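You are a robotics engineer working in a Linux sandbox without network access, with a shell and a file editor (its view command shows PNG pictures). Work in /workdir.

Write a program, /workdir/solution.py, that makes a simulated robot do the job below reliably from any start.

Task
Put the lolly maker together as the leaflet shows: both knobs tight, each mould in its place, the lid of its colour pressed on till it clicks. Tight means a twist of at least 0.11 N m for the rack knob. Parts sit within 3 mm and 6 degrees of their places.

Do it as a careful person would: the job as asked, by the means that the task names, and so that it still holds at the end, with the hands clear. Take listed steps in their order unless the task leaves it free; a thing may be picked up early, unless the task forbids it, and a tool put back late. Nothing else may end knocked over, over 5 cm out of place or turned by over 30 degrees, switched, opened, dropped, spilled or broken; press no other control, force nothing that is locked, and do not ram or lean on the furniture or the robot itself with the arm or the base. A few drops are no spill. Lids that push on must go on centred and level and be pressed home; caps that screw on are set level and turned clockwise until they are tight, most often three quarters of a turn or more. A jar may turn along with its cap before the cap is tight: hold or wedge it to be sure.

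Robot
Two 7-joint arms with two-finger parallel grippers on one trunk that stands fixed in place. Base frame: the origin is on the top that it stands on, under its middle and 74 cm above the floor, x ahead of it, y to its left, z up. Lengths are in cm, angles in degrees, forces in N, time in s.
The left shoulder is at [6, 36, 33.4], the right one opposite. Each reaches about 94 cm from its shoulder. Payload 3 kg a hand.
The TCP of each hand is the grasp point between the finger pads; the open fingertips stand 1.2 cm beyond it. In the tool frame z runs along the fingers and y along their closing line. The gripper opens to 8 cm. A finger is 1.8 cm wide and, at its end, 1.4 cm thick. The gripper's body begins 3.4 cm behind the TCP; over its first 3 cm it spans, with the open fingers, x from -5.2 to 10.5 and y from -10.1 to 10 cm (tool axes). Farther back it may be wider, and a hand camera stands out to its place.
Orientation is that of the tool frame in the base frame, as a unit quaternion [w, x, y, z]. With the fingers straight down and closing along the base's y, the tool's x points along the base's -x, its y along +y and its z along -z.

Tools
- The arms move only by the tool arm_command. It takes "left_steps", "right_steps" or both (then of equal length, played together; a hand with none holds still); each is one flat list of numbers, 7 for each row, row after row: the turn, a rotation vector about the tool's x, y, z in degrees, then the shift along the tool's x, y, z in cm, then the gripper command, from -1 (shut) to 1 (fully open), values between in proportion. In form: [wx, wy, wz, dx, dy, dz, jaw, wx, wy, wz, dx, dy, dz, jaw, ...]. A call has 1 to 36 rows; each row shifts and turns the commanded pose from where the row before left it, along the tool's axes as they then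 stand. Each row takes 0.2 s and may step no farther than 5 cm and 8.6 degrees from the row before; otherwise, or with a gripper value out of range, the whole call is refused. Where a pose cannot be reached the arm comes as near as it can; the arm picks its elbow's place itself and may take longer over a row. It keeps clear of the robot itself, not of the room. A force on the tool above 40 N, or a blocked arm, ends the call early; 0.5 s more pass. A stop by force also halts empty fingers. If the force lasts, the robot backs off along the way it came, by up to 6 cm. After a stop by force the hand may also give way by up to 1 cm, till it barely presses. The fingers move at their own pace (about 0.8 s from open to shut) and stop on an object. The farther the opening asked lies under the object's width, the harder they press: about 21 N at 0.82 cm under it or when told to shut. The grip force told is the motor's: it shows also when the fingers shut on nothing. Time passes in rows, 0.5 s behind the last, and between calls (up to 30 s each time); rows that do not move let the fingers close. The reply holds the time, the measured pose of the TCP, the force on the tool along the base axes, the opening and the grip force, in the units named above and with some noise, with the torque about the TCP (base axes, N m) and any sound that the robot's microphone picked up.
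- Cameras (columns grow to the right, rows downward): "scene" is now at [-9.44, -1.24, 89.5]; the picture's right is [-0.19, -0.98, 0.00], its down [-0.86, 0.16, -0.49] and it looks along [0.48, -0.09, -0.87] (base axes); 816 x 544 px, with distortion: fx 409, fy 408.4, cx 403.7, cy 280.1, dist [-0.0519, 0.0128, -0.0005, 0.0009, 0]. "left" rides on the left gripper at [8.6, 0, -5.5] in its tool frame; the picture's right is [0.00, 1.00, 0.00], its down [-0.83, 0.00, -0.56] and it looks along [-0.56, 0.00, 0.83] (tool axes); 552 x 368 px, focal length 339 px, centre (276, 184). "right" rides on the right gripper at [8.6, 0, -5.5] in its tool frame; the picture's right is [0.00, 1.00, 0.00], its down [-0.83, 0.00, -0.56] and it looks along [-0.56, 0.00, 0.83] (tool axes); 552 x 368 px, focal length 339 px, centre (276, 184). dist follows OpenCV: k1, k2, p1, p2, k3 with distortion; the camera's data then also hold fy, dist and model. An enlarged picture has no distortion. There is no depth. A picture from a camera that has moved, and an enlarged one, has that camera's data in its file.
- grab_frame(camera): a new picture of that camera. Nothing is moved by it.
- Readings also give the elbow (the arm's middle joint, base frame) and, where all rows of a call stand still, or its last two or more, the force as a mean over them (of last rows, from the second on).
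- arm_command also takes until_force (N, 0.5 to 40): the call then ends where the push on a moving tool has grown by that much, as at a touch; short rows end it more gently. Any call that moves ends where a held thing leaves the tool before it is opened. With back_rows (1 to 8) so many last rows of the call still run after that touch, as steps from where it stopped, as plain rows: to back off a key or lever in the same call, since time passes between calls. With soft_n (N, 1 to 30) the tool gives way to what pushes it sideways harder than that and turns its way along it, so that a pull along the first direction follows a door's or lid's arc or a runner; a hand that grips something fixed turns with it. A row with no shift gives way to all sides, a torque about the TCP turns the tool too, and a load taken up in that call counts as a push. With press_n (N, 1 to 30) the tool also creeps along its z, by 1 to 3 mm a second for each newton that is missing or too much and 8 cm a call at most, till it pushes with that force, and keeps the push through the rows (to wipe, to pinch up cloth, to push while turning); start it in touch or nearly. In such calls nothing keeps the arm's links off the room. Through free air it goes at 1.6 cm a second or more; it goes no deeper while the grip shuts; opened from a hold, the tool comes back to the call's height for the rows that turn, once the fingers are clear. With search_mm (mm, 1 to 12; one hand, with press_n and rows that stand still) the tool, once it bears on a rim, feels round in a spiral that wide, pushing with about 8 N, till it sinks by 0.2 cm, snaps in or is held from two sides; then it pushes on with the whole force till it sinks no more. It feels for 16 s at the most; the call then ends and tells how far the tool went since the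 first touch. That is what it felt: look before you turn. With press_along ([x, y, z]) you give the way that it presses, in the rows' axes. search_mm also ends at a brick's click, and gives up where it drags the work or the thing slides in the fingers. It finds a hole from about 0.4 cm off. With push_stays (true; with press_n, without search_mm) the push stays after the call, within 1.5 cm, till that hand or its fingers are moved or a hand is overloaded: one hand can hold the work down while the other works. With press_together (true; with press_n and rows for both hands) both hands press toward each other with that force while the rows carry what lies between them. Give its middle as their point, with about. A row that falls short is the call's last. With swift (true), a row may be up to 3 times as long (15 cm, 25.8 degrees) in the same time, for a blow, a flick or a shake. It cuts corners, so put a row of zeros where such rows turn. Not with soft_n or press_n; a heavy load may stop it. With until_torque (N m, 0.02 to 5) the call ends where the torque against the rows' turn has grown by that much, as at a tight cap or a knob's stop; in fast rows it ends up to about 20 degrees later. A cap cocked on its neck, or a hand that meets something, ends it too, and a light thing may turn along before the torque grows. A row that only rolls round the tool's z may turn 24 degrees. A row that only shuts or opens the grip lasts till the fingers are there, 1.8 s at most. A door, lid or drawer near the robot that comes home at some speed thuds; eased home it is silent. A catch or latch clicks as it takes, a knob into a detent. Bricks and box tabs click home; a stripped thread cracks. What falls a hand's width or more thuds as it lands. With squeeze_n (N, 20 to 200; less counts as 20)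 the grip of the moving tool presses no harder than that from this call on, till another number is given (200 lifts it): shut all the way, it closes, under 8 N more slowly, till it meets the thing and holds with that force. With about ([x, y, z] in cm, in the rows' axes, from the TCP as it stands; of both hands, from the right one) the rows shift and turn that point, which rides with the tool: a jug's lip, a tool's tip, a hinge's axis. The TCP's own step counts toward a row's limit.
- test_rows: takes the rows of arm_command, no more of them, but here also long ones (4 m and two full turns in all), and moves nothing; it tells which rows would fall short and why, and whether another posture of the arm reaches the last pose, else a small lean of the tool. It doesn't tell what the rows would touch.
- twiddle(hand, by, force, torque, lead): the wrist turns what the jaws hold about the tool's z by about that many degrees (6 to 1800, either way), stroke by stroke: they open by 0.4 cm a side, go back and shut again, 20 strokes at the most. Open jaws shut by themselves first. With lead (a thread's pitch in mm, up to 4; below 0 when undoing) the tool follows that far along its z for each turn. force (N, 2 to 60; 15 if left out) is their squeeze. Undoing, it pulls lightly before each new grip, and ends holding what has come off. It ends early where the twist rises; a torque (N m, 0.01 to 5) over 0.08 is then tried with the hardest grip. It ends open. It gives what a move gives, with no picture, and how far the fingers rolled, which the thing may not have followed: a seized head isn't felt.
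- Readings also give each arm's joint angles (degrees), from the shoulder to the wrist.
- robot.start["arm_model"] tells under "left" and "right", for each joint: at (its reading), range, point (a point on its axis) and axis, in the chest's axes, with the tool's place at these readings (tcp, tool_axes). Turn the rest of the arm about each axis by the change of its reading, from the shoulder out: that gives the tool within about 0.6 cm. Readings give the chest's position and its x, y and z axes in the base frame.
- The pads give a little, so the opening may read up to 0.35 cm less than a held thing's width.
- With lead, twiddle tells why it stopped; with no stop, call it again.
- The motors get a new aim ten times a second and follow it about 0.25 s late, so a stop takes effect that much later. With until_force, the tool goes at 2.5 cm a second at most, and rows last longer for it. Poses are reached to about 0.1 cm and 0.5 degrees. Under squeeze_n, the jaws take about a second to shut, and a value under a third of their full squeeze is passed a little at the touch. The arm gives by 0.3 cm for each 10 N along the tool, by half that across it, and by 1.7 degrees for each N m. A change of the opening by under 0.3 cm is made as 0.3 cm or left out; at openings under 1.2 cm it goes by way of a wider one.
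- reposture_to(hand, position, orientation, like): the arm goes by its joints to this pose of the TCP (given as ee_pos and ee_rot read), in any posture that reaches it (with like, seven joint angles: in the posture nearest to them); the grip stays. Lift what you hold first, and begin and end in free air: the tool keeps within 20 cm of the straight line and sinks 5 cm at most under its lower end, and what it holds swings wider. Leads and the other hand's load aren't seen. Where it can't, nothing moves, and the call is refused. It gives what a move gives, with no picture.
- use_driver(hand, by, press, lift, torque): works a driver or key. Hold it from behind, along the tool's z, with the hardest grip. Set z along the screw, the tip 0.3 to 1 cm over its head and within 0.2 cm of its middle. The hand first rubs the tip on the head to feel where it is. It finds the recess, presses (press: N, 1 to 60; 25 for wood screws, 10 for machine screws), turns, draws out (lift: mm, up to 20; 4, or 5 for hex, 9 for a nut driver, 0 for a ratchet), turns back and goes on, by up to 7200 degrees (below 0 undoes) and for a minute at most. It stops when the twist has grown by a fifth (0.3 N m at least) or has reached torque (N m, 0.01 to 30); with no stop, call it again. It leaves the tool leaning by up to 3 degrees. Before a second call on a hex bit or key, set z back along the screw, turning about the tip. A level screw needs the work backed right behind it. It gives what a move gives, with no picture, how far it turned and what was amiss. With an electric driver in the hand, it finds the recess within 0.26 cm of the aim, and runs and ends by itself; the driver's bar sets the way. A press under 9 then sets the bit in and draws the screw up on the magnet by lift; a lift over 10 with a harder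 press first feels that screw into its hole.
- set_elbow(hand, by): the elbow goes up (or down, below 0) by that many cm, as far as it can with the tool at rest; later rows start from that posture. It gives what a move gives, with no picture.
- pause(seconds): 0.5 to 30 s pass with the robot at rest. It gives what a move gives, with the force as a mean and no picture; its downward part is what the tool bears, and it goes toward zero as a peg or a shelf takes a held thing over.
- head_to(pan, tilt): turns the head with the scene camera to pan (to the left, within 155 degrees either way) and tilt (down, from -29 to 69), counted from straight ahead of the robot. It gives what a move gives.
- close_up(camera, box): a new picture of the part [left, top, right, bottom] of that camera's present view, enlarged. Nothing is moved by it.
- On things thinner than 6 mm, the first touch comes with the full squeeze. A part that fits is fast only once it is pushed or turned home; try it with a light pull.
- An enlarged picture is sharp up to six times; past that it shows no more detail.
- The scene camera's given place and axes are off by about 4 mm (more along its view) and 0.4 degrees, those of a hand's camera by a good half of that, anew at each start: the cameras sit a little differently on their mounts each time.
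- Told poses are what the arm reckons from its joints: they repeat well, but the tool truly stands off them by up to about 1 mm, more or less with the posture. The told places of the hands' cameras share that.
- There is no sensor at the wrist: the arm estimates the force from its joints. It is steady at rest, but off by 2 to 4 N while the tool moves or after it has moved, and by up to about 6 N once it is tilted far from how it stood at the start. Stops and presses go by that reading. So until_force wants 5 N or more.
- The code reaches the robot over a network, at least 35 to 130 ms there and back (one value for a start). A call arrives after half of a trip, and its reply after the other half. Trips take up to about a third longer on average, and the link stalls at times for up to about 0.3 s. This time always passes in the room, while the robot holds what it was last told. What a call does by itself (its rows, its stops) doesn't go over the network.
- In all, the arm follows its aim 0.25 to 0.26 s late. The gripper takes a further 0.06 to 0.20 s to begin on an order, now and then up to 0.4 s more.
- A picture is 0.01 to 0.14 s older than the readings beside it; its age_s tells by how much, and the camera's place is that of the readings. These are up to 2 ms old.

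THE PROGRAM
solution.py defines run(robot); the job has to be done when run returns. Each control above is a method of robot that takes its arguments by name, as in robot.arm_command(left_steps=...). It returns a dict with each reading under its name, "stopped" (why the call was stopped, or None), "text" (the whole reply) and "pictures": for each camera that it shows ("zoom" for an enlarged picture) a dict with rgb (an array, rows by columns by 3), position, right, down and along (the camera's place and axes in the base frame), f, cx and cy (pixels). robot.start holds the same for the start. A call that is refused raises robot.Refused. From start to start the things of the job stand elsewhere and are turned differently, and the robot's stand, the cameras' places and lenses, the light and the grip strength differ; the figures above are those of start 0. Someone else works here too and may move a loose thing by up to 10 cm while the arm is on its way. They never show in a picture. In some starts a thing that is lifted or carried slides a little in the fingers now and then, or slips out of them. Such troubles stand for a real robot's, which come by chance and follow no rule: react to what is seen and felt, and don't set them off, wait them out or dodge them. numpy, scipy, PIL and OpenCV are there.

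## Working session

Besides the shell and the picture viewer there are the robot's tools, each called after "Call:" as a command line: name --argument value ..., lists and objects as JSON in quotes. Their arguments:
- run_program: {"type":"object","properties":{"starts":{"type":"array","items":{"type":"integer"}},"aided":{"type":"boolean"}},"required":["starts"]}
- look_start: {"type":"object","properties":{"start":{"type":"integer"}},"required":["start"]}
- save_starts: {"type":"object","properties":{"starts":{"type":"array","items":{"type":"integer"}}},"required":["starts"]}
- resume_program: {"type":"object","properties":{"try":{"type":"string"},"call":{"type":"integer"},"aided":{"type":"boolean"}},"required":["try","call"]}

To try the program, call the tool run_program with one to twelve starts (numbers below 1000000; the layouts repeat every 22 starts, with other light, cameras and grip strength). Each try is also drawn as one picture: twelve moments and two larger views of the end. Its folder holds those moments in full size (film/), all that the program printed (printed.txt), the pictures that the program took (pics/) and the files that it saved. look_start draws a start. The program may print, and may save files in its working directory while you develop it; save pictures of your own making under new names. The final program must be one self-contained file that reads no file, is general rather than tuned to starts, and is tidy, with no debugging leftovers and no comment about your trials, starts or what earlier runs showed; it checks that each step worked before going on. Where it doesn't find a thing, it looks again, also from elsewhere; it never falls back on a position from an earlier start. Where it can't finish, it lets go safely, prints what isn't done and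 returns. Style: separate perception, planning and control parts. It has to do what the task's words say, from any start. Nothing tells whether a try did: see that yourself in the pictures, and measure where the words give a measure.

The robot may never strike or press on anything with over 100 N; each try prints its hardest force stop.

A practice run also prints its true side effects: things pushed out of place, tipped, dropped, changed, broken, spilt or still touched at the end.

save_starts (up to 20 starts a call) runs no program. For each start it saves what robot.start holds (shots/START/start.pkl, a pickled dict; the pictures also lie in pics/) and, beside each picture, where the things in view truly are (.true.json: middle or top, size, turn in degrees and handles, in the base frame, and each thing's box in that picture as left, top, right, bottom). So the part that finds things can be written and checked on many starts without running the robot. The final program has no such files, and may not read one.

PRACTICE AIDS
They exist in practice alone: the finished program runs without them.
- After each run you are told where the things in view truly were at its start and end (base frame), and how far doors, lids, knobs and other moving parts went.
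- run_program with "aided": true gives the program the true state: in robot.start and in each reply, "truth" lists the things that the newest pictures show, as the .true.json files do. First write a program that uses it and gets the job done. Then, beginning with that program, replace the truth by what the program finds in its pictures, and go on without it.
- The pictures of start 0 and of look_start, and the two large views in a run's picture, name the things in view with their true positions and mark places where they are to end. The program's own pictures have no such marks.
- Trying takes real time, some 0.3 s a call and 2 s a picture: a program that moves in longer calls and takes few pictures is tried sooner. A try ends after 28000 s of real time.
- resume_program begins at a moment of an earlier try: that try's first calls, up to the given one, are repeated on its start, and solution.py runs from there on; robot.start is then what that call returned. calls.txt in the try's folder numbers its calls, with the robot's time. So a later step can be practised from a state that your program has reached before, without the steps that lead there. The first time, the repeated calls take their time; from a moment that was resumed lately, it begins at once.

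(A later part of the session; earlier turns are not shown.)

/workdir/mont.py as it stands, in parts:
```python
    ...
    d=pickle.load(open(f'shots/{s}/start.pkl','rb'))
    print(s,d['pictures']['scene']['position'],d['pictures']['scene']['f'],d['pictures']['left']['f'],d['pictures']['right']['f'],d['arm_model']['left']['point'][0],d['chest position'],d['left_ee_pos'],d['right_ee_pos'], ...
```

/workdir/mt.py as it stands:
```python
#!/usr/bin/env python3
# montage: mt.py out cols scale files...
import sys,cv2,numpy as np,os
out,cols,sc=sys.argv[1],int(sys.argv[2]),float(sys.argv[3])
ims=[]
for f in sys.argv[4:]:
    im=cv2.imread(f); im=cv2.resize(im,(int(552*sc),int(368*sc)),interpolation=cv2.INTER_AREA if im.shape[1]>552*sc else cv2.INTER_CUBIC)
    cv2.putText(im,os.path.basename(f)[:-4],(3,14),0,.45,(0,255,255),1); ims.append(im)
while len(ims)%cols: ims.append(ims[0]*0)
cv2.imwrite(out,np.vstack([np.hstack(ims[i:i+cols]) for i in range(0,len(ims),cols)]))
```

Call:
run_program --starts '[3,9,14,17]'

```text
start 3: the program ran to its end; ended at 7 s after 4 calls; force stops 0; side effects: none; picture: runs/008_start3/film.png
truly, at the start (base frame, cm): lolly stand middle [45.2, 4.8, 3.0], turned 57.0 degrees; mould rack middle [21.1, -19.1, 2.2], turned 44.0 degrees; red lolly mould middle [26.8, -26.7, 4.1], turned 44.0 degrees; yellow lolly mould middle [60.6, 2.4, 3.3], turned 13.0 degrees; green lolly mould middle [10.7, -14.1, 3.3], turned 139.0 degrees; green lolly mould middle [22.0, -4.5, 3.3], turned -125.0 degrees; red lolly mould middle [22.3, -36.5, 4.1], turned -171.0 degrees; yellow lolly mould middle [50.6, -15.2, 3.3], turned -46.0 degrees; rack knob middle [87.0, 24.4, 1.6], turned 104.0 degrees; rack knob middle [72.6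, 6.1, 1.6], turned -116.0 degrees; red lolly lid middle [71.6, 16.5, 3.1], turned -130.0 degrees; yellow lolly lid middle [66.4, 12.0, 3.1], turned -42.0 degrees; green lolly lid middle [71.8, 32.4, 5.5], turned 42.0 degrees; green lolly lid middle [62.9, 39.3, 2.3], turned 92.0 degrees; red lolly lid middle [66.2, 27.4, 5.5], turned 42.0 degrees; yellow lolly lid middle [81.1, 24.0, 3.1], turned -46.0 degrees
truly, at the end (base frame, cm): lolly stand middle [45.2, 4.8, 3.0], turned 57.0 degrees; mould rack middle [21.1, -19.1, 2.2], turned 44.0 degrees; red lolly mould middle [26.8, -26.7, 4.1], turned 44.0 degrees; yellow lolly mould middle [60.6, 2.4, 3.3], turned 13.0 degrees; green lolly mould middle [10.7, -14.1, 3.3], turned 139.0 degrees; green lolly mould middle [22.0, -4.5, 3.3], turned -125.0 degrees; red lolly mould middle [22.3, -36.5, 4.1], turned -171.0 degrees; yellow lolly mould middle [50.6, -15.2, 3.3], turned -46.0 degrees; rack knob middle [87.0, 24.4, 1.6], turned 104.0 degrees; rack knob middle [72.6, 6.1, 1.6], turned -116.0 degrees; red lolly lid middle [71.6, 16.5, 3.1], turned -130.0 degrees; yellow lolly lid middle [66.4, 12.0, 3.1], turned -42.0 degrees; green lolly lid middle [71.8, 32.4, 5.5], turned 42.0 degrees; green lolly lid middle [62.9, 39.3, 2.3], turned 92.0 degrees; red lolly lid middle [66.2, 27.4, 5.5], turned 42.0 degrees; yellow lolly lid middle [81.1, 24.0, 3.1], turned -46.0 degrees
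left go [62. 45. 40.] err [ 0.02  0.04 -0.04] [-0.   0.1  0. ] None [-4.3, 1.2, -4.9, 107.0, 0.1, 71.9, -9.2] t 1.6
right go [45. -5. 36.] err [-0.04  0.02  0.05] [-0.2  0.2 -0.3] None [33.6, -9.6, 4.7, 125.2, 0.7, 64.6, -97.3] t 5.6
right go [38.  5. 36.] err [0.   0.11 0.08] [ 0.2 -0.1  0.3] None [38.9, -6.4, 9.1, 122.1, 14.6, 64.0, -93.1] t 6.8

start 9: the program ran to its end; ended at 7 s after 4 calls; force stops 0; side effects: none; picture: runs/008_start9/film.png
truly, at the start (base frame, cm): lolly stand middle [42.8, 5.0, 3.0], turned 63.0 degrees; mould rack middle [18.1, -16.7, 2.2], turned 56.0 degrees; red lolly mould middle [25.3, -23.1, 4.1], turned 56.0 degrees; yellow lolly mould middle [43.6, -17.4, 3.3], turned 85.0 degrees; green lolly mould middle [41.7, -31.3, 3.3], turned 177.0 degrees; green lolly mould middle [53.9, -14.5, 3.3], turned -129.0 degrees; red lolly mould middle [24.5, -37.2, 4.1], turned 150.0 degrees; yellow lolly mould middle [64.0, 0.5, 3.3], turned 173.0 degrees; rack knob middle [84.7, 13.7, 0.8], turned -160.0 degrees; rack knob middle [86.3, 20.3, 1.6], turned 69.0 degrees; red lolly lid middle [76.0, 21.3, 3.1], turned 32.0 degrees; yellow lolly lid middle [73.5, 10.3, 3.1], turned 24.0 degrees; green lolly lid middle [71.4, 33.2, 5.5], turned 45.0 degrees; green lolly lid middle [77.2, 40.4, 2.3], turned 61.0 degrees; red lolly lid middle [66.1, 27.9, 5.5], turned 45.0 degrees; yellow lolly lid middle [76.7, 27.9, 5.5], turned 45.0 degrees
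truly, at the end (base frame, cm): lolly stand middle [42.8, 5.0, 3.0], turned 63.0 degrees; mould rack middle [18.1, -16.7, 2.2], turned 56.0 degrees; red lolly mould middle [25.3, -23.1, 4.1], turned 56.0 degrees; yellow lolly mould middle [43.6, -17.4, 3.3], turned 85.0 degrees; green lolly mould middle [41.7, -31.3, 3.3], turned 177.0 degrees; green lolly mould middle [53.9, -14.5, 3.3], turned -129.0 degrees; red lolly mould middle [24.5, -37.2, 4.1], turned 150.0 degrees; yellow lolly mould middle [64.0, 0.5, 3.3], turned 173.0 degrees; rack knob middle [84.7, 13.7, 0.8], turned -160.0 degrees; rack knob middle [86.3, 20.3, 1.6], turned 69.0 degrees; red lolly lid middle [76.0, 21.3, 3.1], turned 32.0 degrees; yellow lolly lid middle [73.5, 10.3, 3.1], turned 24.0 degrees; green lolly lid middle [71.4, 33.2, 5.5], turned 45.0 degrees; green lolly lid middle [77.2, 40.4, 2.3], turned 61.0 degrees; red lolly lid middle [66.1, 27.9, 5.5], turned 45.0 degrees; yellow lolly lid middle [76.7, 27.9, 5.5], turned 45.0 degrees
left go [62. 45. 40.] err [0.04 0.01 0.05] [ 0.1 -0.   0. ] None [19.9, 1.4, -29.3, 106.8, 0.8, 72.1, -9.7] t 2.1
right go [45. -5. 36.] err [0.04 0.04 0.01] [-0.   0.3  0.2] None [24.4, -9.8, 13.5, 125.2, 2.2, 64.4, -98.1] t 6.1
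right go [38.  5. 36.] err [-0.11  0.03  0.05] [-0.  -0.  -0.1] None [30.0, -6.6, 17.6, 122.1, 15.7, 64.6, -94.3] t 7.3

start 14: the program ran to its end; ended at 7 s after 4 calls; force stops 0; side effects: none; picture: runs/008_start14/film.png
truly, at the start (base frame, cm): lolly stand middle [46.5, 5.8, 3.0], turned 33.0 degrees; mould rack middle [22.4, -15.5, 2.2], turned 45.0 degrees; red lolly mould middle [26.6, -28.2, 4.1], turned -48.0 degrees; yellow lolly mould middle [49.7, -10.4, 3.3], turned -156.0 degrees; green lolly mould middle [19.5, -38.8, 1.5], turned 133.0 degrees; green lolly mould middle [42.0, -29.8, 1.5], turned 41.0 degrees; red lolly mould middle [38.6, -32.7, 1.5], turned 71.0 degrees; yellow lolly mould middle [41.7, -17.4, 4.1], turned -104.0 degrees; rack knob middle [66.0, 12.7, 1.6], turned 77.0 degrees; rack knob middle [80.6, 24.2, 1.6], turned 85.0 degrees; red lolly lid middle [74.0, 21.9, 5.4], turned 52.0 degrees; yellow lolly lid middle [78.9, 41.3, 1.8], turned -14.0 degrees; green lolly lid middle [71.4, 33.2, 5.5], turned 45.0 degrees; green lolly lid middle [63.2, 50.0, 2.3], turned 38.0 degrees; red lolly lid middle [66.1, 27.9, 5.5], turned 45.0 degrees; yellow lolly lid middle [76.7, 27.9, 5.5], turned 45.0 degrees
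truly, at the end (base frame, cm): lolly stand middle [46.5, 5.8, 3.0], turned 33.0 degrees; mould rack middle [22.4, -15.5, 2.2], turned 45.0 degrees; red lolly mould middle [26.6, -28.2, 4.1], turned -48.0 degrees; yellow lolly mould middle [49.7, -10.4, 3.3], turned -156.0 degrees; green lolly mould middle [19.5, -38.8, 1.5], turned 133.0 degrees; green lolly mould middle [42.0, -29.8, 1.5], turned 41.0 degrees; red lolly mould middle [38.6, -32.7, 1.5], turned 71.0 degrees; yellow lolly mould middle [41.7, -17.4, 4.1], turned -104.0 degrees; rack knob middle [66.0, 12.7, 1.6], turned 77.0 degrees; rack knob middle [80.6, 24.2, 1.6], turned 85.0 degrees; red lolly lid middle [74.0, 21.9, 5.4], turned 52.0 degrees; yellow lolly lid middle [78.9, 41.3, 1.8], turned -14.0 degrees; green lolly lid middle [71.4, 33.2, 5.5], turned 45.0 degrees; green lolly lid middle [63.2, 50.0, 2.3], turned 38.0 degrees; red lolly lid middle [66.1, 27.9, 5.5], turned 45.0 degrees; yellow lolly lid middle [76.7, 27.9, 5.5], turned 45.0 degrees
left go [62. 45. 40.] err [-0.01  0.03  0.03] [0.1 0.1 0.1] None [-3.1, 1.1, -6.1, 106.9, 0.3, 72.0, -9.2] t 1.6
right go [45. -5. 36.] err [-0.08 -0.02 -0.03] [-0.1  0.  -0.1] None [21.5, -10.1, 16.2, 125.5, 3.1, 64.4, -99.0] t 5.5
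right go [38.  5. 36.] err [0.08 0.03 0.03] [-0. -0.  0.] None [27.1, -6.5, 20.3, 121.9, 15.9, 64.6, -94.5] t 6.8

start 17: the program ran to its end; ended at 7 s after 4 calls; force stops 0; side effects: none; picture: runs/008_start17/film.png
truly, at the start (base frame, cm): lolly stand middle [42.0, 2.4, 3.0], turned 46.0 degrees; mould rack middle [19.5, -19.0, 2.2], turned 55.0 degrees; red lolly mould middle [26.7, -25.4, 4.1], turned 55.0 degrees; yellow lolly mould middle [45.7, -23.0, 1.5], turned -113.0 degrees; green lolly mould middle [34.3, -27.6, 4.1], turned 133.0 degrees; green lolly mould middle [52.6, -6.7, 3.3], turned -58.0 degrees; red lolly mould middle [52.8, -20.4, 3.3], turned 4.0 degrees; yellow lolly mould middle [44.5, -14.6, 1.5], turned -33.0 degrees; rack knob middle [63.0, -8.8, 0.8], turned -161.0 degrees; rack knob middle [58.9, 23.5, 1.6], turned -10.0 degrees; red lolly lid middle [71.3, 20.9, 5.5], turned 48.0 degrees; yellow lolly lid middle [86.2, 13.1, 2.3], turned 2.0 degrees; green lolly lid middle [70.7, 31.5, 5.5], turned 48.0 degrees; green lolly lid middle [76.1, 16.3, 3.1], turned 41.0 degrees; red lolly lid middle [65.7, 25.9, 5.5], turned 48.0 degrees; yellow lolly lid middle [76.3, 26.5, 5.5], turned 48.0 degrees
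truly, at the end (base frame, cm): lolly stand middle [42.0, 2.4, 3.0], turned 46.0 degrees; mould rack middle [19.5, -19.0, 2.2], turned 55.0 degrees; red lolly mould middle [26.7, -25.4, 4.1], turned 55.0 degrees; yellow lolly mould middle [45.7, -23.0, 1.5], turned -113.0 degrees; green lolly mould middle [34.3, -27.6, 4.1], turned 133.0 degrees; green lolly mould middle [52.6, -6.7, 3.3], turned -58.0 degrees; red lolly mould middle [52.8, -20.4, 3.3], turned 4.0 degrees; yellow lolly mould middle [44.5, -14.6, 1.5], turned -33.0 degrees; rack knob middle [63.0, -8.8, 0.8], turned -161.0 degrees; rack knob middle [58.9, 23.5, 1.6], turned -10.0 degrees; red lolly lid middle [71.3, 20.9, 5.5], turned 48.0 degrees; yellow lolly lid middle [86.2, 13.1, 2.3], turned 2.0 degrees; green lolly lid middle [70.7, 31.5, 5.5], turned 48.0 degrees; green lolly lid middle [76.1, 16.3, 3.1], turned 41.0 degrees; red lolly lid middle [65.7, 25.9, 5.5], turned 48.0 degrees; yellow lolly lid middle [76.3, 26.5, 5.5], turned 48.0 degrees
left go [62. 45. 40.] err [ 0.05  0.06 -0.04] [0.1 0.1 0.1] None [-2.9, 1.3, -6.4, 106.8, 0.2, 72.0, -9.4] t 1.4
right go [45. -5. 36.] err [-0.01  0.02  0.13] [-0.1  0.  -0.3] None [29.9, -9.8, 8.3, 125.2, 1.4, 64.6, -97.9] t 5.4
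right go [38.  5. 36.] err [ 0.01  0.05 -0.06] [-0.   0.1  0.6] None [35.3, -6.3, 12.6, 122.1, 14.8, 64.2, -93.1] t 6.5
```

```bash
cd /workdir; ./mt.py v/a.png 2 1 runs/008_start{3,9,14,17}/pics/005_right.png
```

```text
(no output)
```

View /workdir/v/a.png

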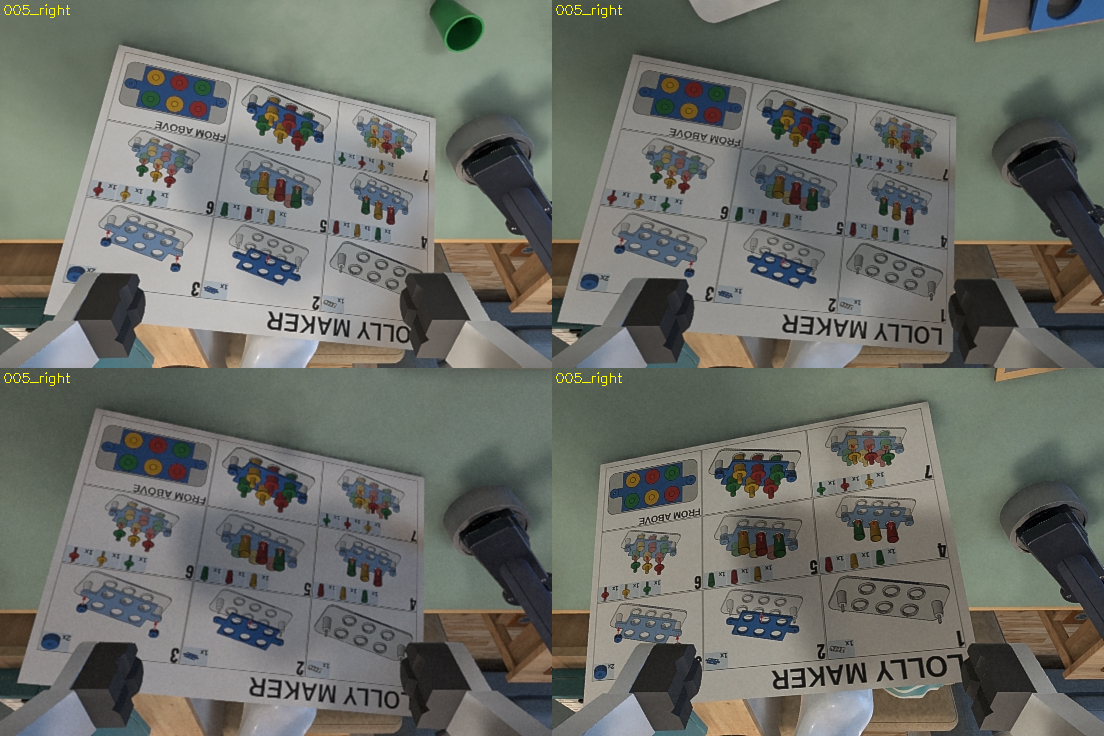

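```bash
cd /workdir; python3 -c "import matplotlib; print(matplotlib.__version__)"; python3 -c "import numba" ; python3 -V; cat > colstat.py <<'E'
import pickle,json,numpy as np,cv2
ims=[]
for s in range(22):
    d=pickle.load(open(f'shots/{s}/start.pkl','rb'))
    H=np.zeros((200,360),np.float32)
    rgb=d['pictures']['left']['rgb']
    hsv=cv2.cvtColor(cv2.GaussianBlur(rgb,(0,0),.7).astype(np.float32)/255,cv2.COLOR_RGB2HSV).reshape(-1,3)
    hsv=hsv[hsv[:,2]>.1]
    np.add.at(H,(np.clip(199-hsv[:,1]*199,0,199).astype(int),((hsv[:,0]+30)%360*1.3).clip(0,359).astype(int)),1)
    im=cv2.applyColorMap(np.clip(np.log1p(H)*60,0,255).astype(np.uint8),cv2.COLORMAP_INFERNO)
    for h in range(0,240,30): cv2.line(im,(int((h+30)*1.3),0),(int((h+30)*1.3),199),(60,60,60))
    for q in (.2,.4,.6,.8): cv2.line(im,(0,int(199-q*199)),(359,int(199-q*199)),(60,60,60))
    cv2.putText(im,str(s),(300,15),0,.5,(255,255,255))
    ims.append(im)
cv2.imwrite('v/a.png',np.vstack([np.hstack(ims[i:i+4]) for i in range(0,16,4)]))
E
python3 colstat.py; ./mt.py v/b.png 4 .75 shots/{3,4,7,9,11,13,14,17,19,20,6,18}/pics/000_left.png
```

```text
Python 3.13.15Traceback (most recent call last):
  File "<string>", line 1, in <module>
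    import matplotlib; print(matplotlib.__version__)
    ^^^^^^^^^^^^^^^^^
ModuleNotFoundError: No module named 'matplotlib'
Traceback (most recent call last):
  File "<string>", line 1, in <module>
    import numba
ModuleNotFoundError: No module named 'numba'
```

View /workdir/v/a.png

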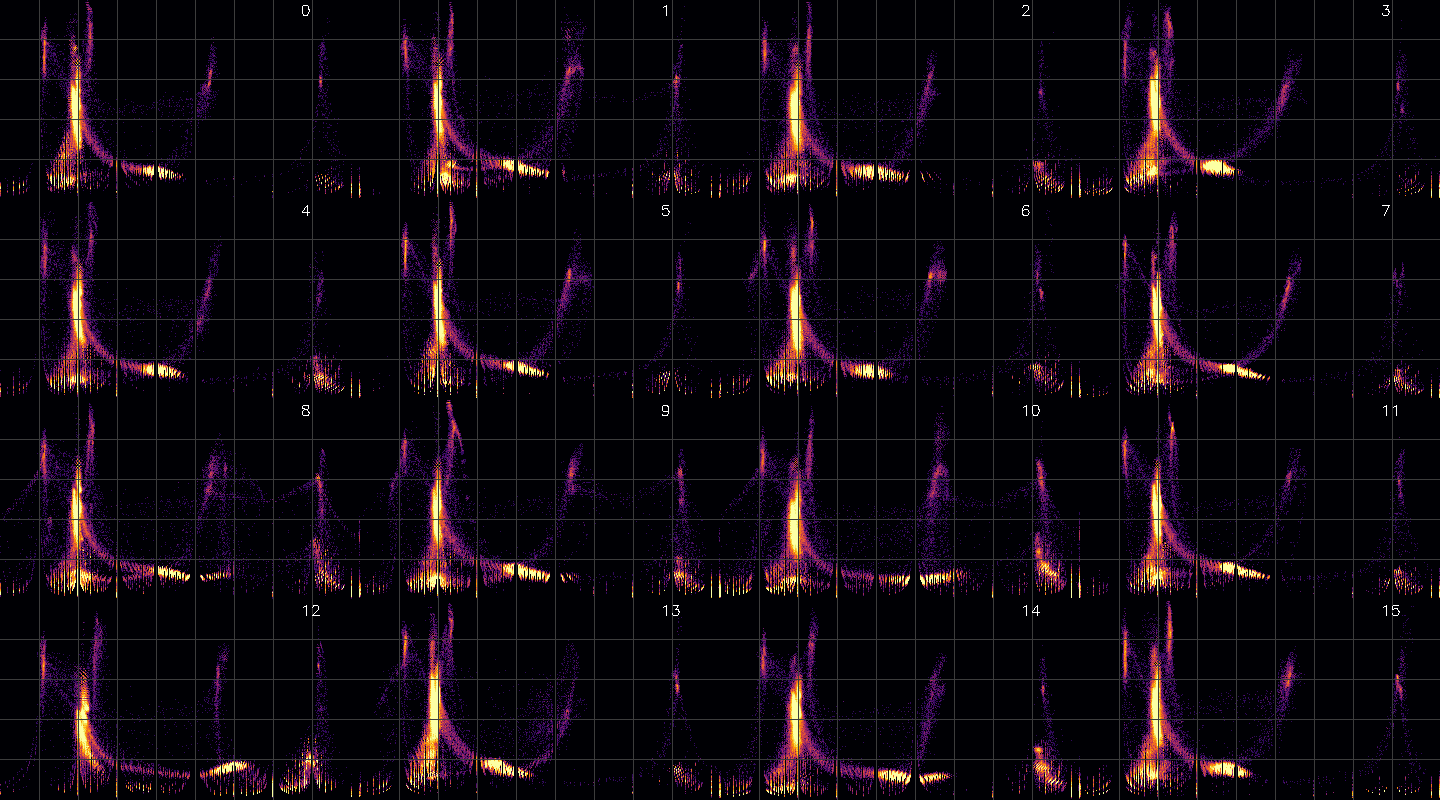

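View /workdir/v/b.png

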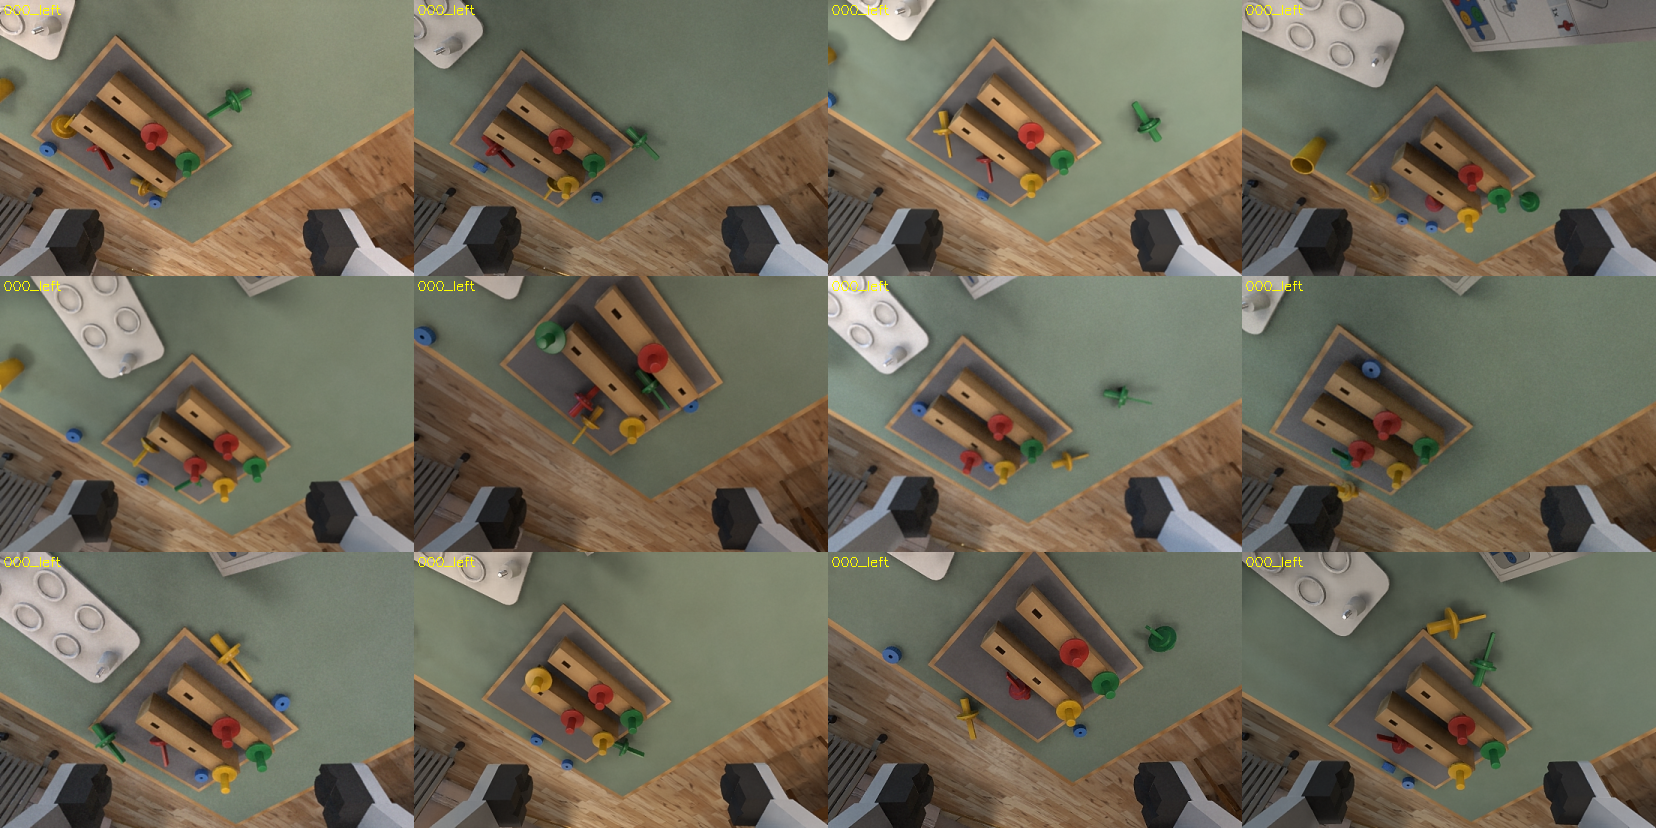

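```bash
cd /workdir; mkdir -p src; cat > src/00_base.py <<'E'
"""Puts the lolly maker together: rack, two knobs, six moulds, six lids.

Lengths are in cm, angles in degrees and forces in N, in the robot's base frame.
The file has five parts: geometry, perception, planning, control and the job.
"""
import itertools
from dataclasses import dataclass, field

import cv2
import numpy as np
from scipy import ndimage
from scipy.spatial.transform import Rotation

# ======================================================================
# Geometry
# ======================================================================

X, Y, Z = np.eye(3)
HANDS = ("left", "right")


class Trouble(Exception):
    """A step did not work; the caller may look again and retry."""


def vec(*values):
    return np.array(values, float)


def norm(v):
    return np.linalg.norm(v, axis=-1)


def unit(v):
    return v / np.maximum(norm(v), 1e-9)[..., None]


def turn(axis, degrees):
    return Rotation.from_rotvec(np.multiply(axis, degrees), degrees=True).as_matrix()


def rotvec(rot):
    return Rotation.from_matrix(rot).as_rotvec(degrees=True)


def angle_between(a, b):
    return np.degrees(np.arccos(np.clip(np.sum(unit(a) * unit(b), -1), -1, 1)))


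def swing(a, b):
    """The shortest rotation that takes direction a to direction b."""
    return turn(unit(np.cross(a, b) + 1e-9 * X), angle_between(a, b))


def direction(heading, tilt=90.0):
    """The unit vector that leans from the vertical by tilt, toward heading."""
    return turn(Z, heading) @ turn(Y, tilt) @ Z


def heading_of(v):
    return np.degrees(np.arctan2(v[1], v[0]))


class Pose:
    """A rigid placement: position p and rotation matrix R."""

    def __init__(self, p=(0, 0, 0), R=np.eye(3)):
        self.p, self.R = np.array(p, float), np.array(R, float)

    def __matmul__(self, other):
        return Pose(self.p + self.R @ other.p, self.R @ other.R)

    def __call__(self, points):
        return np.asarray(points) @ self.R.T + self.p

    def local(self, points):
        return (np.asarray(points) - self.p) @ self.R

    def inverse(self):
        return Pose(-self.R.T @ self.p, self.R.T)

    def shifted(self, by):
        return Pose(self.p + by, self.R)

    @property
    def axis(self):
        return self.R[:, 2]

    @property
    def yaw(self):
        return heading_of(self.R[:, 0])

    @property
    def tilt(self):
        return angle_between(self.axis, Z)


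def flat_pose(x, y, z, yaw):
    return Pose((x, y, z), turn(Z, yaw))


def axis_pose(p, axis):
    return Pose(p, swing(Z, axis))


def pointing_down(yaw, pitch=0.0):
    """Tool rotation with the fingers down and the hand's camera looking toward yaw."""
    return turn(Z, yaw) @ np.diag([-1.0, 1.0, -1.0]) @ turn(Y, pitch)


class Box:
    def __init__(self, pose, half):
        self.pose, self.half = pose, np.array(half, float)
        self.reach = norm(self.half)

    def moved(self, by):
        return Box(by @ self.pose, self.half)

    def distance(self, points):
        over = np.abs(self.pose.local(points)) - self.half
        return norm(np.maximum(over, 0)) + np.minimum(over.max(-1), 0)

    def corners(self):
        return self.pose(np.array(list(itertools.product((-1, 1), repeat=3))) * self.half)

    def surface(self, spacing):
        ticks = [np.linspace(-h, h, int(np.ceil(2 * h / spacing)) + 1) for h in self.half]
        grid = np.stack(np.meshgrid(*ticks), -1).reshape(-1, 3)
        return self.pose(grid[(np.abs(grid) > self.half - 1e-6).any(1)])


class Cone:
    """A truncated cone along its pose's z, from (z0, r0) to (z1, r1)."""

    def __init__(self, pose, z0, r0, z1, r1):
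        self.pose, self.ends = pose, (z0, r0, z1, r1)
        self.reach = np.hypot(max(abs(z0), abs(z1)), max(r0, r1))

    def moved(self, by):
        return Cone(by @ self.pose, *self.ends)

    def distance(self, points):
        z0, r0, z1, r1 = self.ends
        q = self.pose.local(points)
        side = norm(q[..., :2]) - np.interp(q[..., 2], (z0, z1), (r0, r1))
        end = np.maximum(z0 - q[..., 2], q[..., 2] - z1)
        return np.hypot(np.maximum(side, 0), np.maximum(end, 0)) + np.minimum(np.maximum(side, end), 0)

    def corners(self, count=24):
        z0, r0, z1, r1 = self.ends
        return self.pose(np.vstack([circle(r0, z0, count), circle(r1, z1, count)]))


def circle(radius, z, count, centre=(0, 0)):
    a = np.arange(count) * 2 * np.pi / count
    return np.stack([centre[0] + radius * np.cos(a), centre[1] + radius * np.sin(a), np.full(count, z)], 1)


def box_between(low, high):
    low, high = vec(*low), vec(*high)
    return Box(Pose((low + high) / 2), np.abs(high - low) / 2)


def distance_to(solids, points):
    """Signed distance from each point to the nearest of the solids."""
    points = np.asarray(points)
    best = np.full(points.shape[:-1], 99.0)
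    flat = points.reshape(-1, 3)
    low, high = flat.min(0), flat.max(0)
    for solid in solids:
        if norm(solid.pose.p - np.clip(solid.pose.p, low, high)) < solid.reach + 12:
            best = np.minimum(best, solid.distance(points))
    return best


# The gripper, in its tool frame.
CAMERA_AT = vec(8.6, 0, -5.5)
CAMERA_PITCH = 34.16
FINGERTIP = 1.2
HAND_BODY = [
    box_between((-2.0, -10.1, -3.4), (2.0, 10.1, -12.0)),
    box_between((-5.2, -1.5, -4.5), (-2.0, 1.5, -8.1)),
    Box(Pose((8.9, 0, -6.75), turn(Y, -CAMERA_PITCH)), (1.2, 1.5, 1.2)),
    Box(Pose((5.1, 0, -8.4), turn(Y, -22)), (3.0, 0.5, 0.5)),
]


def finger_boxes(gap):
    return [box_between((-x, side * (gap / 2 + inner), z0), (x, side * (gap / 2 + outer), z1))
            for side in (-1, 1)
            for x, inner, outer, z0, z1 in ((0.9, 0.0, 1.45, FINGERTIP, -0.6),
                                            (1.0, 0.8, 1.95, -0.75, -1.5),
                                            (1.05, 1.1, 2.55, -1.7, -3.4))]
E
cat > src/20_kin.py <<'E'


# ======================================================================
# Planning: kinematics, clearance and paths
# ======================================================================

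class Chain:
    """Kinematics and outline of one arm, on batches of joint angles."""

    EASY = vec(0, 0, 0, 115, 0, 65, -20)

    def __init__(self, model, chest):
        self.at = vec(*model["at"])
        self.low, self.high = np.array(model["range"], float).T
        self.axes = unit(np.array(model["axis"], float))
        self.points = np.array(model["point"], float) + chest
        self.tool = Pose(vec(*model["tcp"]) + chest, Rotation.from_matrix(np.transpose(model["tool_axes"])).as_matrix())
        self.cross = np.array([np.cross(np.eye(3), a) for a in self.axes])
        self.shoulder = self.points[0]
        self.link, self.centres, self.radii = map(np.array, zip(*self._outline()))

    def _outline(self):
        """Balls that cover the arm, as (link, centre, radius)."""
        p, a = self.points, self.axes
        forearm = a[4] * np.sign(a[4] @ (p[4] - p[3]))
        below_elbow = p[4] - forearm * ((p[4] - p[3]) @ forearm)
        runs = [(0, p[0] * (1, 1, 0) + 5 * Z, p[0] - 12 * Z, 4, 7.5),
                (1, p[1] - 6 * a[1], p[1] + 6 * a[1], 3, 7.0),
                (2, p[1] + 0.3 * (p[2] - p[1]), p[2] + 0.2 * (p[1] - p[2]), 4, 6.8),
                (3, p[3] - 5.5 * a[3], p[3] + 5.5 * a[3], 3, 6.5),
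                (4, below_elbow + 3 * forearm, below_elbow + 17 * forearm, 4, 6.5),
                (5, p[4] - 15 * forearm + 4 * a[5], p[4] + 7 * a[5], 4, 5.5),
                (5, p[4] - 15 * forearm, p[4], 3, 5.3),
                (6, self.tool((0, 0, -23)), self.tool((0, 0, -15)), 3, 5.0),
                (7, self.tool((0, -7, -9.5)), self.tool((0, 7, -9.5)), 4, 4.0),
                (7, self.tool((0, -8.3, -5.3)), self.tool((0, 8.3, -5.3)), 6, 2.9),
                (7, self.tool((-3.8, 0, -6.3)), self.tool((8.9, 0, -6.8)), 2, 2.5),
                (7, self.tool((0, -4.8, -0.7)), self.tool((0, 4.8, -0.7)), 5, 2.1)]
        return [(link, centre, radius) for link, start, end, count, radius in runs
                for centre in np.linspace(start, end, count)]

    def _motions(self, q):
        """How each link has moved from the model's posture: rotations and shifts."""
        angle = np.radians(np.atleast_2d(q) - self.at)[:, :, None, None]
        own = np.eye(3) + np.sin(angle) * self.cross + (1 - np.cos(angle)) * (self.cross @ self.cross)
        rots, shifts = [np.broadcast_to(np.eye(3), own[:, 0].shape)], [np.zeros((len(own), 3))]
        for i in range(7):
            rots.append(rots[i] @ own[:, i])
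            shifts.append(shifts[i] + (rots[i] - rots[i + 1]) @ self.points[i])
        return np.stack(rots, 1), np.stack(shifts, 1)

    def tools(self, q):
        rots, shifts = self._motions(q)
        return rots[:, 7] @ self.tool.p + shifts[:, 7], rots[:, 7] @ self.tool.R

    def pose(self, q):
        p, rot = self.tools(q)
        return Pose(p[0], rot[0])

    def balls(self, q):
        rots, shifts = self._motions(q)
        return np.einsum("nbij,bj->nbi", rots[:, self.link], self.centres) + shifts[:, self.link]

    def margin(self, q):
        """Degrees to the nearest joint limit, or to the stretched elbow."""
        return np.minimum(np.minimum(q - self.low, self.high - q).min(-1), q[..., 3] - 30)

    def solve(self, p, rot, q, rounds=40, relax=0.25):
        """Inverse kinematics from the seeds q; spare freedom goes into staying off the limits."""
        q = np.array(q, float)
        low, high = self.low + 1.5, self.high - 1.5
        low[3] = 31.0
        for k in range(rounds + 1):
            rots, shifts = self._motions(q)
            tcp = rots[:, 7] @ self.tool.p + shifts[:, 7]
            twist = Rotation.from_matrix(rot @ np.swapaxes(rots[:, 7] @ self.tool.R, 1, 2)).as_rotvec()
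            error = np.hstack([(p - tcp) / 30, twist])
            if k == rounds:
                return q, (norm(error[:, :3]) < 0.002) & (norm(twist) < 0.005)
            axes = np.einsum("njab,jb->nja", rots[:, :7], self.axes)
            points = np.einsum("njab,jb->nja", rots[:, :7], self.points) + shifts[:, :7]
            jac = np.concatenate([np.cross(axes, tcp[:, None] - points) / 30, axes], 2)
            room = np.minimum(q - low, high - q)
            give = np.clip(room / 6, 0.15, 1)[:, :, None]
            push = (np.exp((low - q) / 12) - np.exp((q - high) / 12)) + np.radians(self.EASY - q) * 0.08
            push *= relax * (k < rounds - 6)
            wanted = error - np.einsum("nja,nj->na", jac, push)
            normal = np.swapaxes(jac, 1, 2) @ (give * jac) + 4e-4 * np.eye(6)
            step = (give * jac @ np.linalg.solve(normal, wanted[..., None]))[..., 0] + push
            step /= np.maximum(1, np.abs(step).max(1, keepdims=True) / 0.45)
            q = np.clip(q + np.degrees(step), low, high)

    def seeds(self, p, rot, now):
        """Starting postures for the inverse kinematics, several for each tool pose."""
        wrist = p - 20.7 * rot[:, :, 2] - self.shoulder
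        bearing = np.degrees(np.arctan2(wrist[:, 1], wrist[:, 0])) * self.axes[0][2]
        seeds = [np.tile(now, (len(p), 1))]
        for roll, bend in ((-160, 0), (-45, 0), (70, 0), (-45, 60), (-45, -60)):
            seed = np.tile(vec(0, 0, bend, 115, 0, 65, roll), (len(p), 1))
            seed[:, 0] = bearing - bend
            seeds.append(seed)
        return np.stack(seeds, 1)
E
cat > build.py <<'E'
#!/usr/bin/env python3
# build.py [dev-suffix-file | final]
import sys,glob,re
src=''.join(open(f).read() for f in sorted(glob.glob('/workdir/src/*.py')))
if len(sys.argv)>1 and sys.argv[1]=='final':
    src=''.join(l for l in src.splitlines(True) if '#DEV' not in l)
    open('/workdir/solution.py','w').write(src)
else:
    src=open('/workdir/devhead.py').read()+src
    open('/workdir/core.py','w').write(src)
    if len(sys.argv)>1: open('/workdir/solution.py','w').write(src+open(sys.argv[1]).read())
E
chmod +x build.py; cat > devhead.py <<'E'
import time as _time, pickle as _pickle
_LOG=[None]; _T=[0.0]; _T0=_time.time()
def log(*a):
    import numpy as np
    s=' '.join(str(np.round(x,2).tolist()) if isinstance(x,(np.ndarray,float,np.floating)) else str(x) for x in a)
    if _LOG[0]: _LOG[0].write(f'[{_T[0]:.0f}] {s}\n'); _LOG[0].flush()
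    else: print(s)
E
./build.py; cat > t1.py <<'E'
from core import *
import pickle,time
d=pickle.load(open('shots/0/start.pkl','rb'))
C={h:Chain(d['arm_model'][h],vec(0,0,33.4)) for h in HANDS}
for h,q,p in [('right',[31.8, 2.6, 15.5, 130.9, 25.7, 48.7, -104.9],[37.98,5.09,23.96]),('left',[24.3, 54.7, 7.4, 55.5, -7.0, 84.4, -2.1],[70.31,1.74,17.41]),('right',[60.2, -98.7, -64.8, 173.8, -60.3, 90.1, 14.5],[30.04,-30.11,24.43])]:
    print(C[h].pose(q).p-p)
def ik(h,poses):
    c=C[h];p=np.array([a.p for a in poses]);R=np.array([a.R for a in poses])
    s=c.seeds(p,R,c.at);n=s.shape[1]
    q,ok=c.solve(np.repeat(p,n,0),np.repeat(R,n,0),s.reshape(-1,7))
    m=np.where(ok,c.margin(q),-1).reshape(-1,n);b=m.argmax(1)
    return m.max(1),q.reshape(-1,n,7)[np.arange(len(p)),b]
np.set_printoptions(linewidth=200,suppress=True,precision=0)
t=time.time()
for h,P in [('right',(17.9,-42.8,1.7)),('right',(19.5,-38.8,1.7)),('right',(18.7,-39.8,6)),('right',(22.3,-36.5,6.8)),('right',(22.3,-17.3,2.3)),('right',(10.7,-14.1,6)),('left',(90.4,18.5,1.6)),('left',(86.5,31.6,1.6)),('left',(63,-8.8,1.5))]:
    print(h,P)
    rad=unit((vec(*P)-C[h].shoulder)*(1,1,0)); s=1 if norm((vec(*P)-C[h].shoulder)[:2])>50 else -1
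    for lean in (0,10,20,30,40):
        poses=[Pose(P,turn(np.cross(rad,Z),s*lean)@pointing_down(y)) for y in range(0,360,30)]
        m,q=ik(h,poses); print('  lean',lean,m,q[m.argmax()])
print(time.time()-t)
E
python3 t1.py
```

```text
[ 0.02889722 -0.021006    0.00574614]
[0.01908331 0.02613597 0.01811342]
[-0.01094548 -0.00323637 -0.00523916]
right (17.9, -42.8, 1.7)
  lean 0 [ 3.  3.  3. -1. -1.  2.  4.  4.  2.  2. -1.  3.] [ -60.   17.   11.  170. -153.    7.  -76.]
  lean 10 [ 3.  2. -1.  5. -1. -1. -1. -1. -1. -1.  3. -1.] [ -31.   20.  -20.  169. -125.   -4.  -16.]
  lean 20 [-1. -1. -1. -1. -1. -1. -1. -1. -1. -1. -1. -1.] [-13.  -0. -17. 172.  -1.  14. -29.]
  lean 30 [3. 3. 3. 3. 3. 3. 3. 3. 3. 3. 3. 3.] [-102.  -60.  116.  171.   83.   74.  100.]
  lean 40 [4. 4. 8. 8. 8. 8. 9. 9. 9. 9. 8. 8.] [-113.  -57.  118.  165.   70.   74.   72.]
right (19.5, -38.8, 1.7)
  lean 0 [ 3.  3.  3. -1.  2. -1.  2.  2.  4.  2.  2. -1.] [ -41.   17.   11.  170. -153.    7. -117.]
  lean 10 [ 2. -1.  2. -1. -1. -1.  7.  7.  6.  5. -1.  5.] [ -11.   21.  -20.  167. -132.   -5. -108.]
  lean 20 [-1. -1. -1. -1. -1. -1. -1. -1. -1. -1. -1. -1.] [ -7.   0.  -5. 172.   0.  14. -12.]
  lean 30 [3. 3. 3. 3. 3. 3. 3. 3. 3. 3. 3. 3.] [  60.  -62. -116.  171.  -84.   75. -201.]
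  lean 40 [4. 4. 4. 8. 8. 8. 9. 9. 9. 9. 8. 8.] [  71.  -58. -118.  165.  -70.   74. -174.]
right (18.7, -39.8, 6)
  lean 0 [-1. -1. -1. -1.  2. -1.  2. -1. -1. -1.  2. -1.] [  -6.    4.  -23.  172. -159.   -4. -171.]
  lean 10 [-1. -1. -1. -1. -1.  3.  4.  4. -1. -1. -1. -1.] [ 118.  -17. -118.  170.  133.  -17.   16.]
  lean 20 [-1. -1. -1. -1. -1. -1. -1. -1. -1. -1. -1. -1.] [  27.  -65. -100.  172.  -87.   79.   26.]
  lean 30 [-1. -1. -1. -1. -1. -1. -1. -1. -1. -1. -1. -1.] [  3. -12. -26. 172. -11.  39. -10.]
  lean 40 [4. 4. 4. 4. 5. 5. 6. 5. 5. 5. 5. 4.] [-85. -74. 107. 168.  71.  95. 112.]
right (22.3, -36.5, 6.8)
  lean 0 [-1. -1. -1. -1.  6. -1. -1.  3. -1. -1.  4.  6.] [  28.    5.  -40.  168. -157.   -9. -186.]
  lean 10 [-1. -1. -1. -1. -1. -1. -1. -1. -1. -1. -1. -1.] [  2. -98.   2. 172.   3.  88.  -0.]
  lean 20 [-1. -1. -1. -1. -1. -1. -1. -1. -1. -1. -1. -1.] [  4. -20. -10. 172.  -7.  34.   2.]
  lean 30 [3. 3. 3. 3. 3. 3. 3. 4. 4. 3. 3. 3.] [  64.  -69. -101.  170.  -73.   86. -193.]
  lean 40 [ 5.  4.  4.  6.  7.  7.  8. 10. 10.  7.  7.  6.] [  73.  -66. -104.  164.  -64.   88. -193.]
right (22.3, -17.3, 2.3)
  lean 0 [5. 5. 5. 5. 5. 5. 5. 5. 7. 6. 7. 7.] [-46. -31. 124. 167. 100.  26. 100.]
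  lean 10 [9. 5. 5. 5. 5. 5. 9. 9. 9. 9. 9. 9.] [ 130.  -52. -112.  165.  -89.   53. -166.]
  lean 20 [12.  8.  8.  8.  8.  8. 14. 14. 14. 14. 13. 13.] [ 133.  -58. -111.  160.  -78.   64. -171.]
  lean 30 [18. 14. 14. 14. 14. 15. 15. 20. 20. 20. 18. 18.] [ 137.  -64. -111.  154.  -71.   76. -172.]
  lean 40 [21. 21. 21. 21. 21. 21. 22. 22. 22. 24. 25. 25.] [-53. -51. 118. 149.  53.  70.  69.]
right (10.7, -14.1, 6)
  lean 0 [-1. -1. -1. -1. -1. -1. -1. -1. -1. -1. -1. -1.] [ 12. -27.  98. 172.  90.  26.  21.]
  lean 10 [2. 2. 2. 2. 2. 2. 2. 2. 2. 2. 2. 2.] [ 14. -64. 101. 172.  88.  69. 117.]
  lean 20 [ 6.  6.  5.  5.  4. -1.  6.  7.  7.  7.  8.  8.] [ 151.  -57. -101.  166.  -74.   68. -174.]
  lean 30 [11. 10. 10.  8.  8.  8.  8.  8.  8.  8. 13. 12.] [ -5. -50. 103. 161.  60.  68.  95.]
  lean 40 [17. 17. 15. 15. 15. 15. 15. 15. 15. 15. 19. 18.] [-12. -55. 107. 155.  54.  78.  95.]
left (90.4, 18.5, 1.6)
  lean 0 [-1. -1. -1. -1. -1. -1. -1. -1. -1. -1. -1. -1.] [12. 98. -0. 31.  0. 87. 12.]
  lean 10 [-1. -1. -1. -1. -1. -1. -1. -1. -1. -1. -1. -1.] [12. 98. -0. 31.  0. 69. 12.]
  lean 20 [-1. -1. -1. -1. -1. -1. -1. -1. -1. -1. -1. -1.] [12. 90. -0. 31.  0. 48. 12.]
  lean 30 [19. 19. 19. 18.  6. 17. 18. 19. 19. 19. 19. 19.] [  12.   78.   -0.   49.    1.   23. -109.]
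  lean 40 [22. 22. 21. 21. 16. 20. 21. 21. 22. 22. 22. 22.] [ 12.  77.  -1.  56.   2.   6. -80.]
left (86.5, 31.6, 1.6)
  lean 0 [-1. -1. -1. -1. -1. -1. -1. -1. -1. -1. -1. -1.] [ 3. 84. -0. 31.  0. 69.  3.]
  lean 10 [26. 26. 26. 26. 11. 17. 26. 26. 26. 26. 26. 26.] [   3.   70.    0.   56.   -1.   44. -147.]
  lean 20 [34. 34. 34. 33. 19. 25. 33. 34. 34. 34. 34. 34.] [  3.  65.  -0.  69.   0.  25. -27.]
  lean 30 [35. 35. 35. 34. 29. 31. 34. 35. 35. 35. 35. 35.] [   3.   64.    0.   77.   -1.    9. -116.]
  lean 40 [31. 31. 31. 32. 32. 32. 31. 31. 31. 32. 30. 29.] [12. 67. -5. 74. 54. -1. 78.]
left (63, -8.8, 1.5)
  lean 0 [42. 42. 37. 12. 28. 42. 42. 42. 42. 42. 42. 42.] [38. 57.  0. 79. -0. 44.  8.]
  lean 10 [46. 46. 41. 18. 35. 45. 46. 46. 46. 46. 46. 46.] [ 37.  53.   1.  89.  -1.  28. -51.]
  lean 20 [45. 46. 45. 27. 41. 46. 46. 46. 46. 46. 46. 46.] [ 28.  53.   9.  95. -24.  13.  25.]
  lean 30 [35. 37. 38. 40. 41. 41. 41. 39. 37. 34. 31. 33.] [  14.   58.   21.   92.  -76.   10. -116.]
  lean 40 [39. 39. 38. 36. 38. 39. 39. 40. 38. 14. 39. 40.] [  14.   59.   22.   86. -118.    7.  -16.]
0.9633550643920898
```

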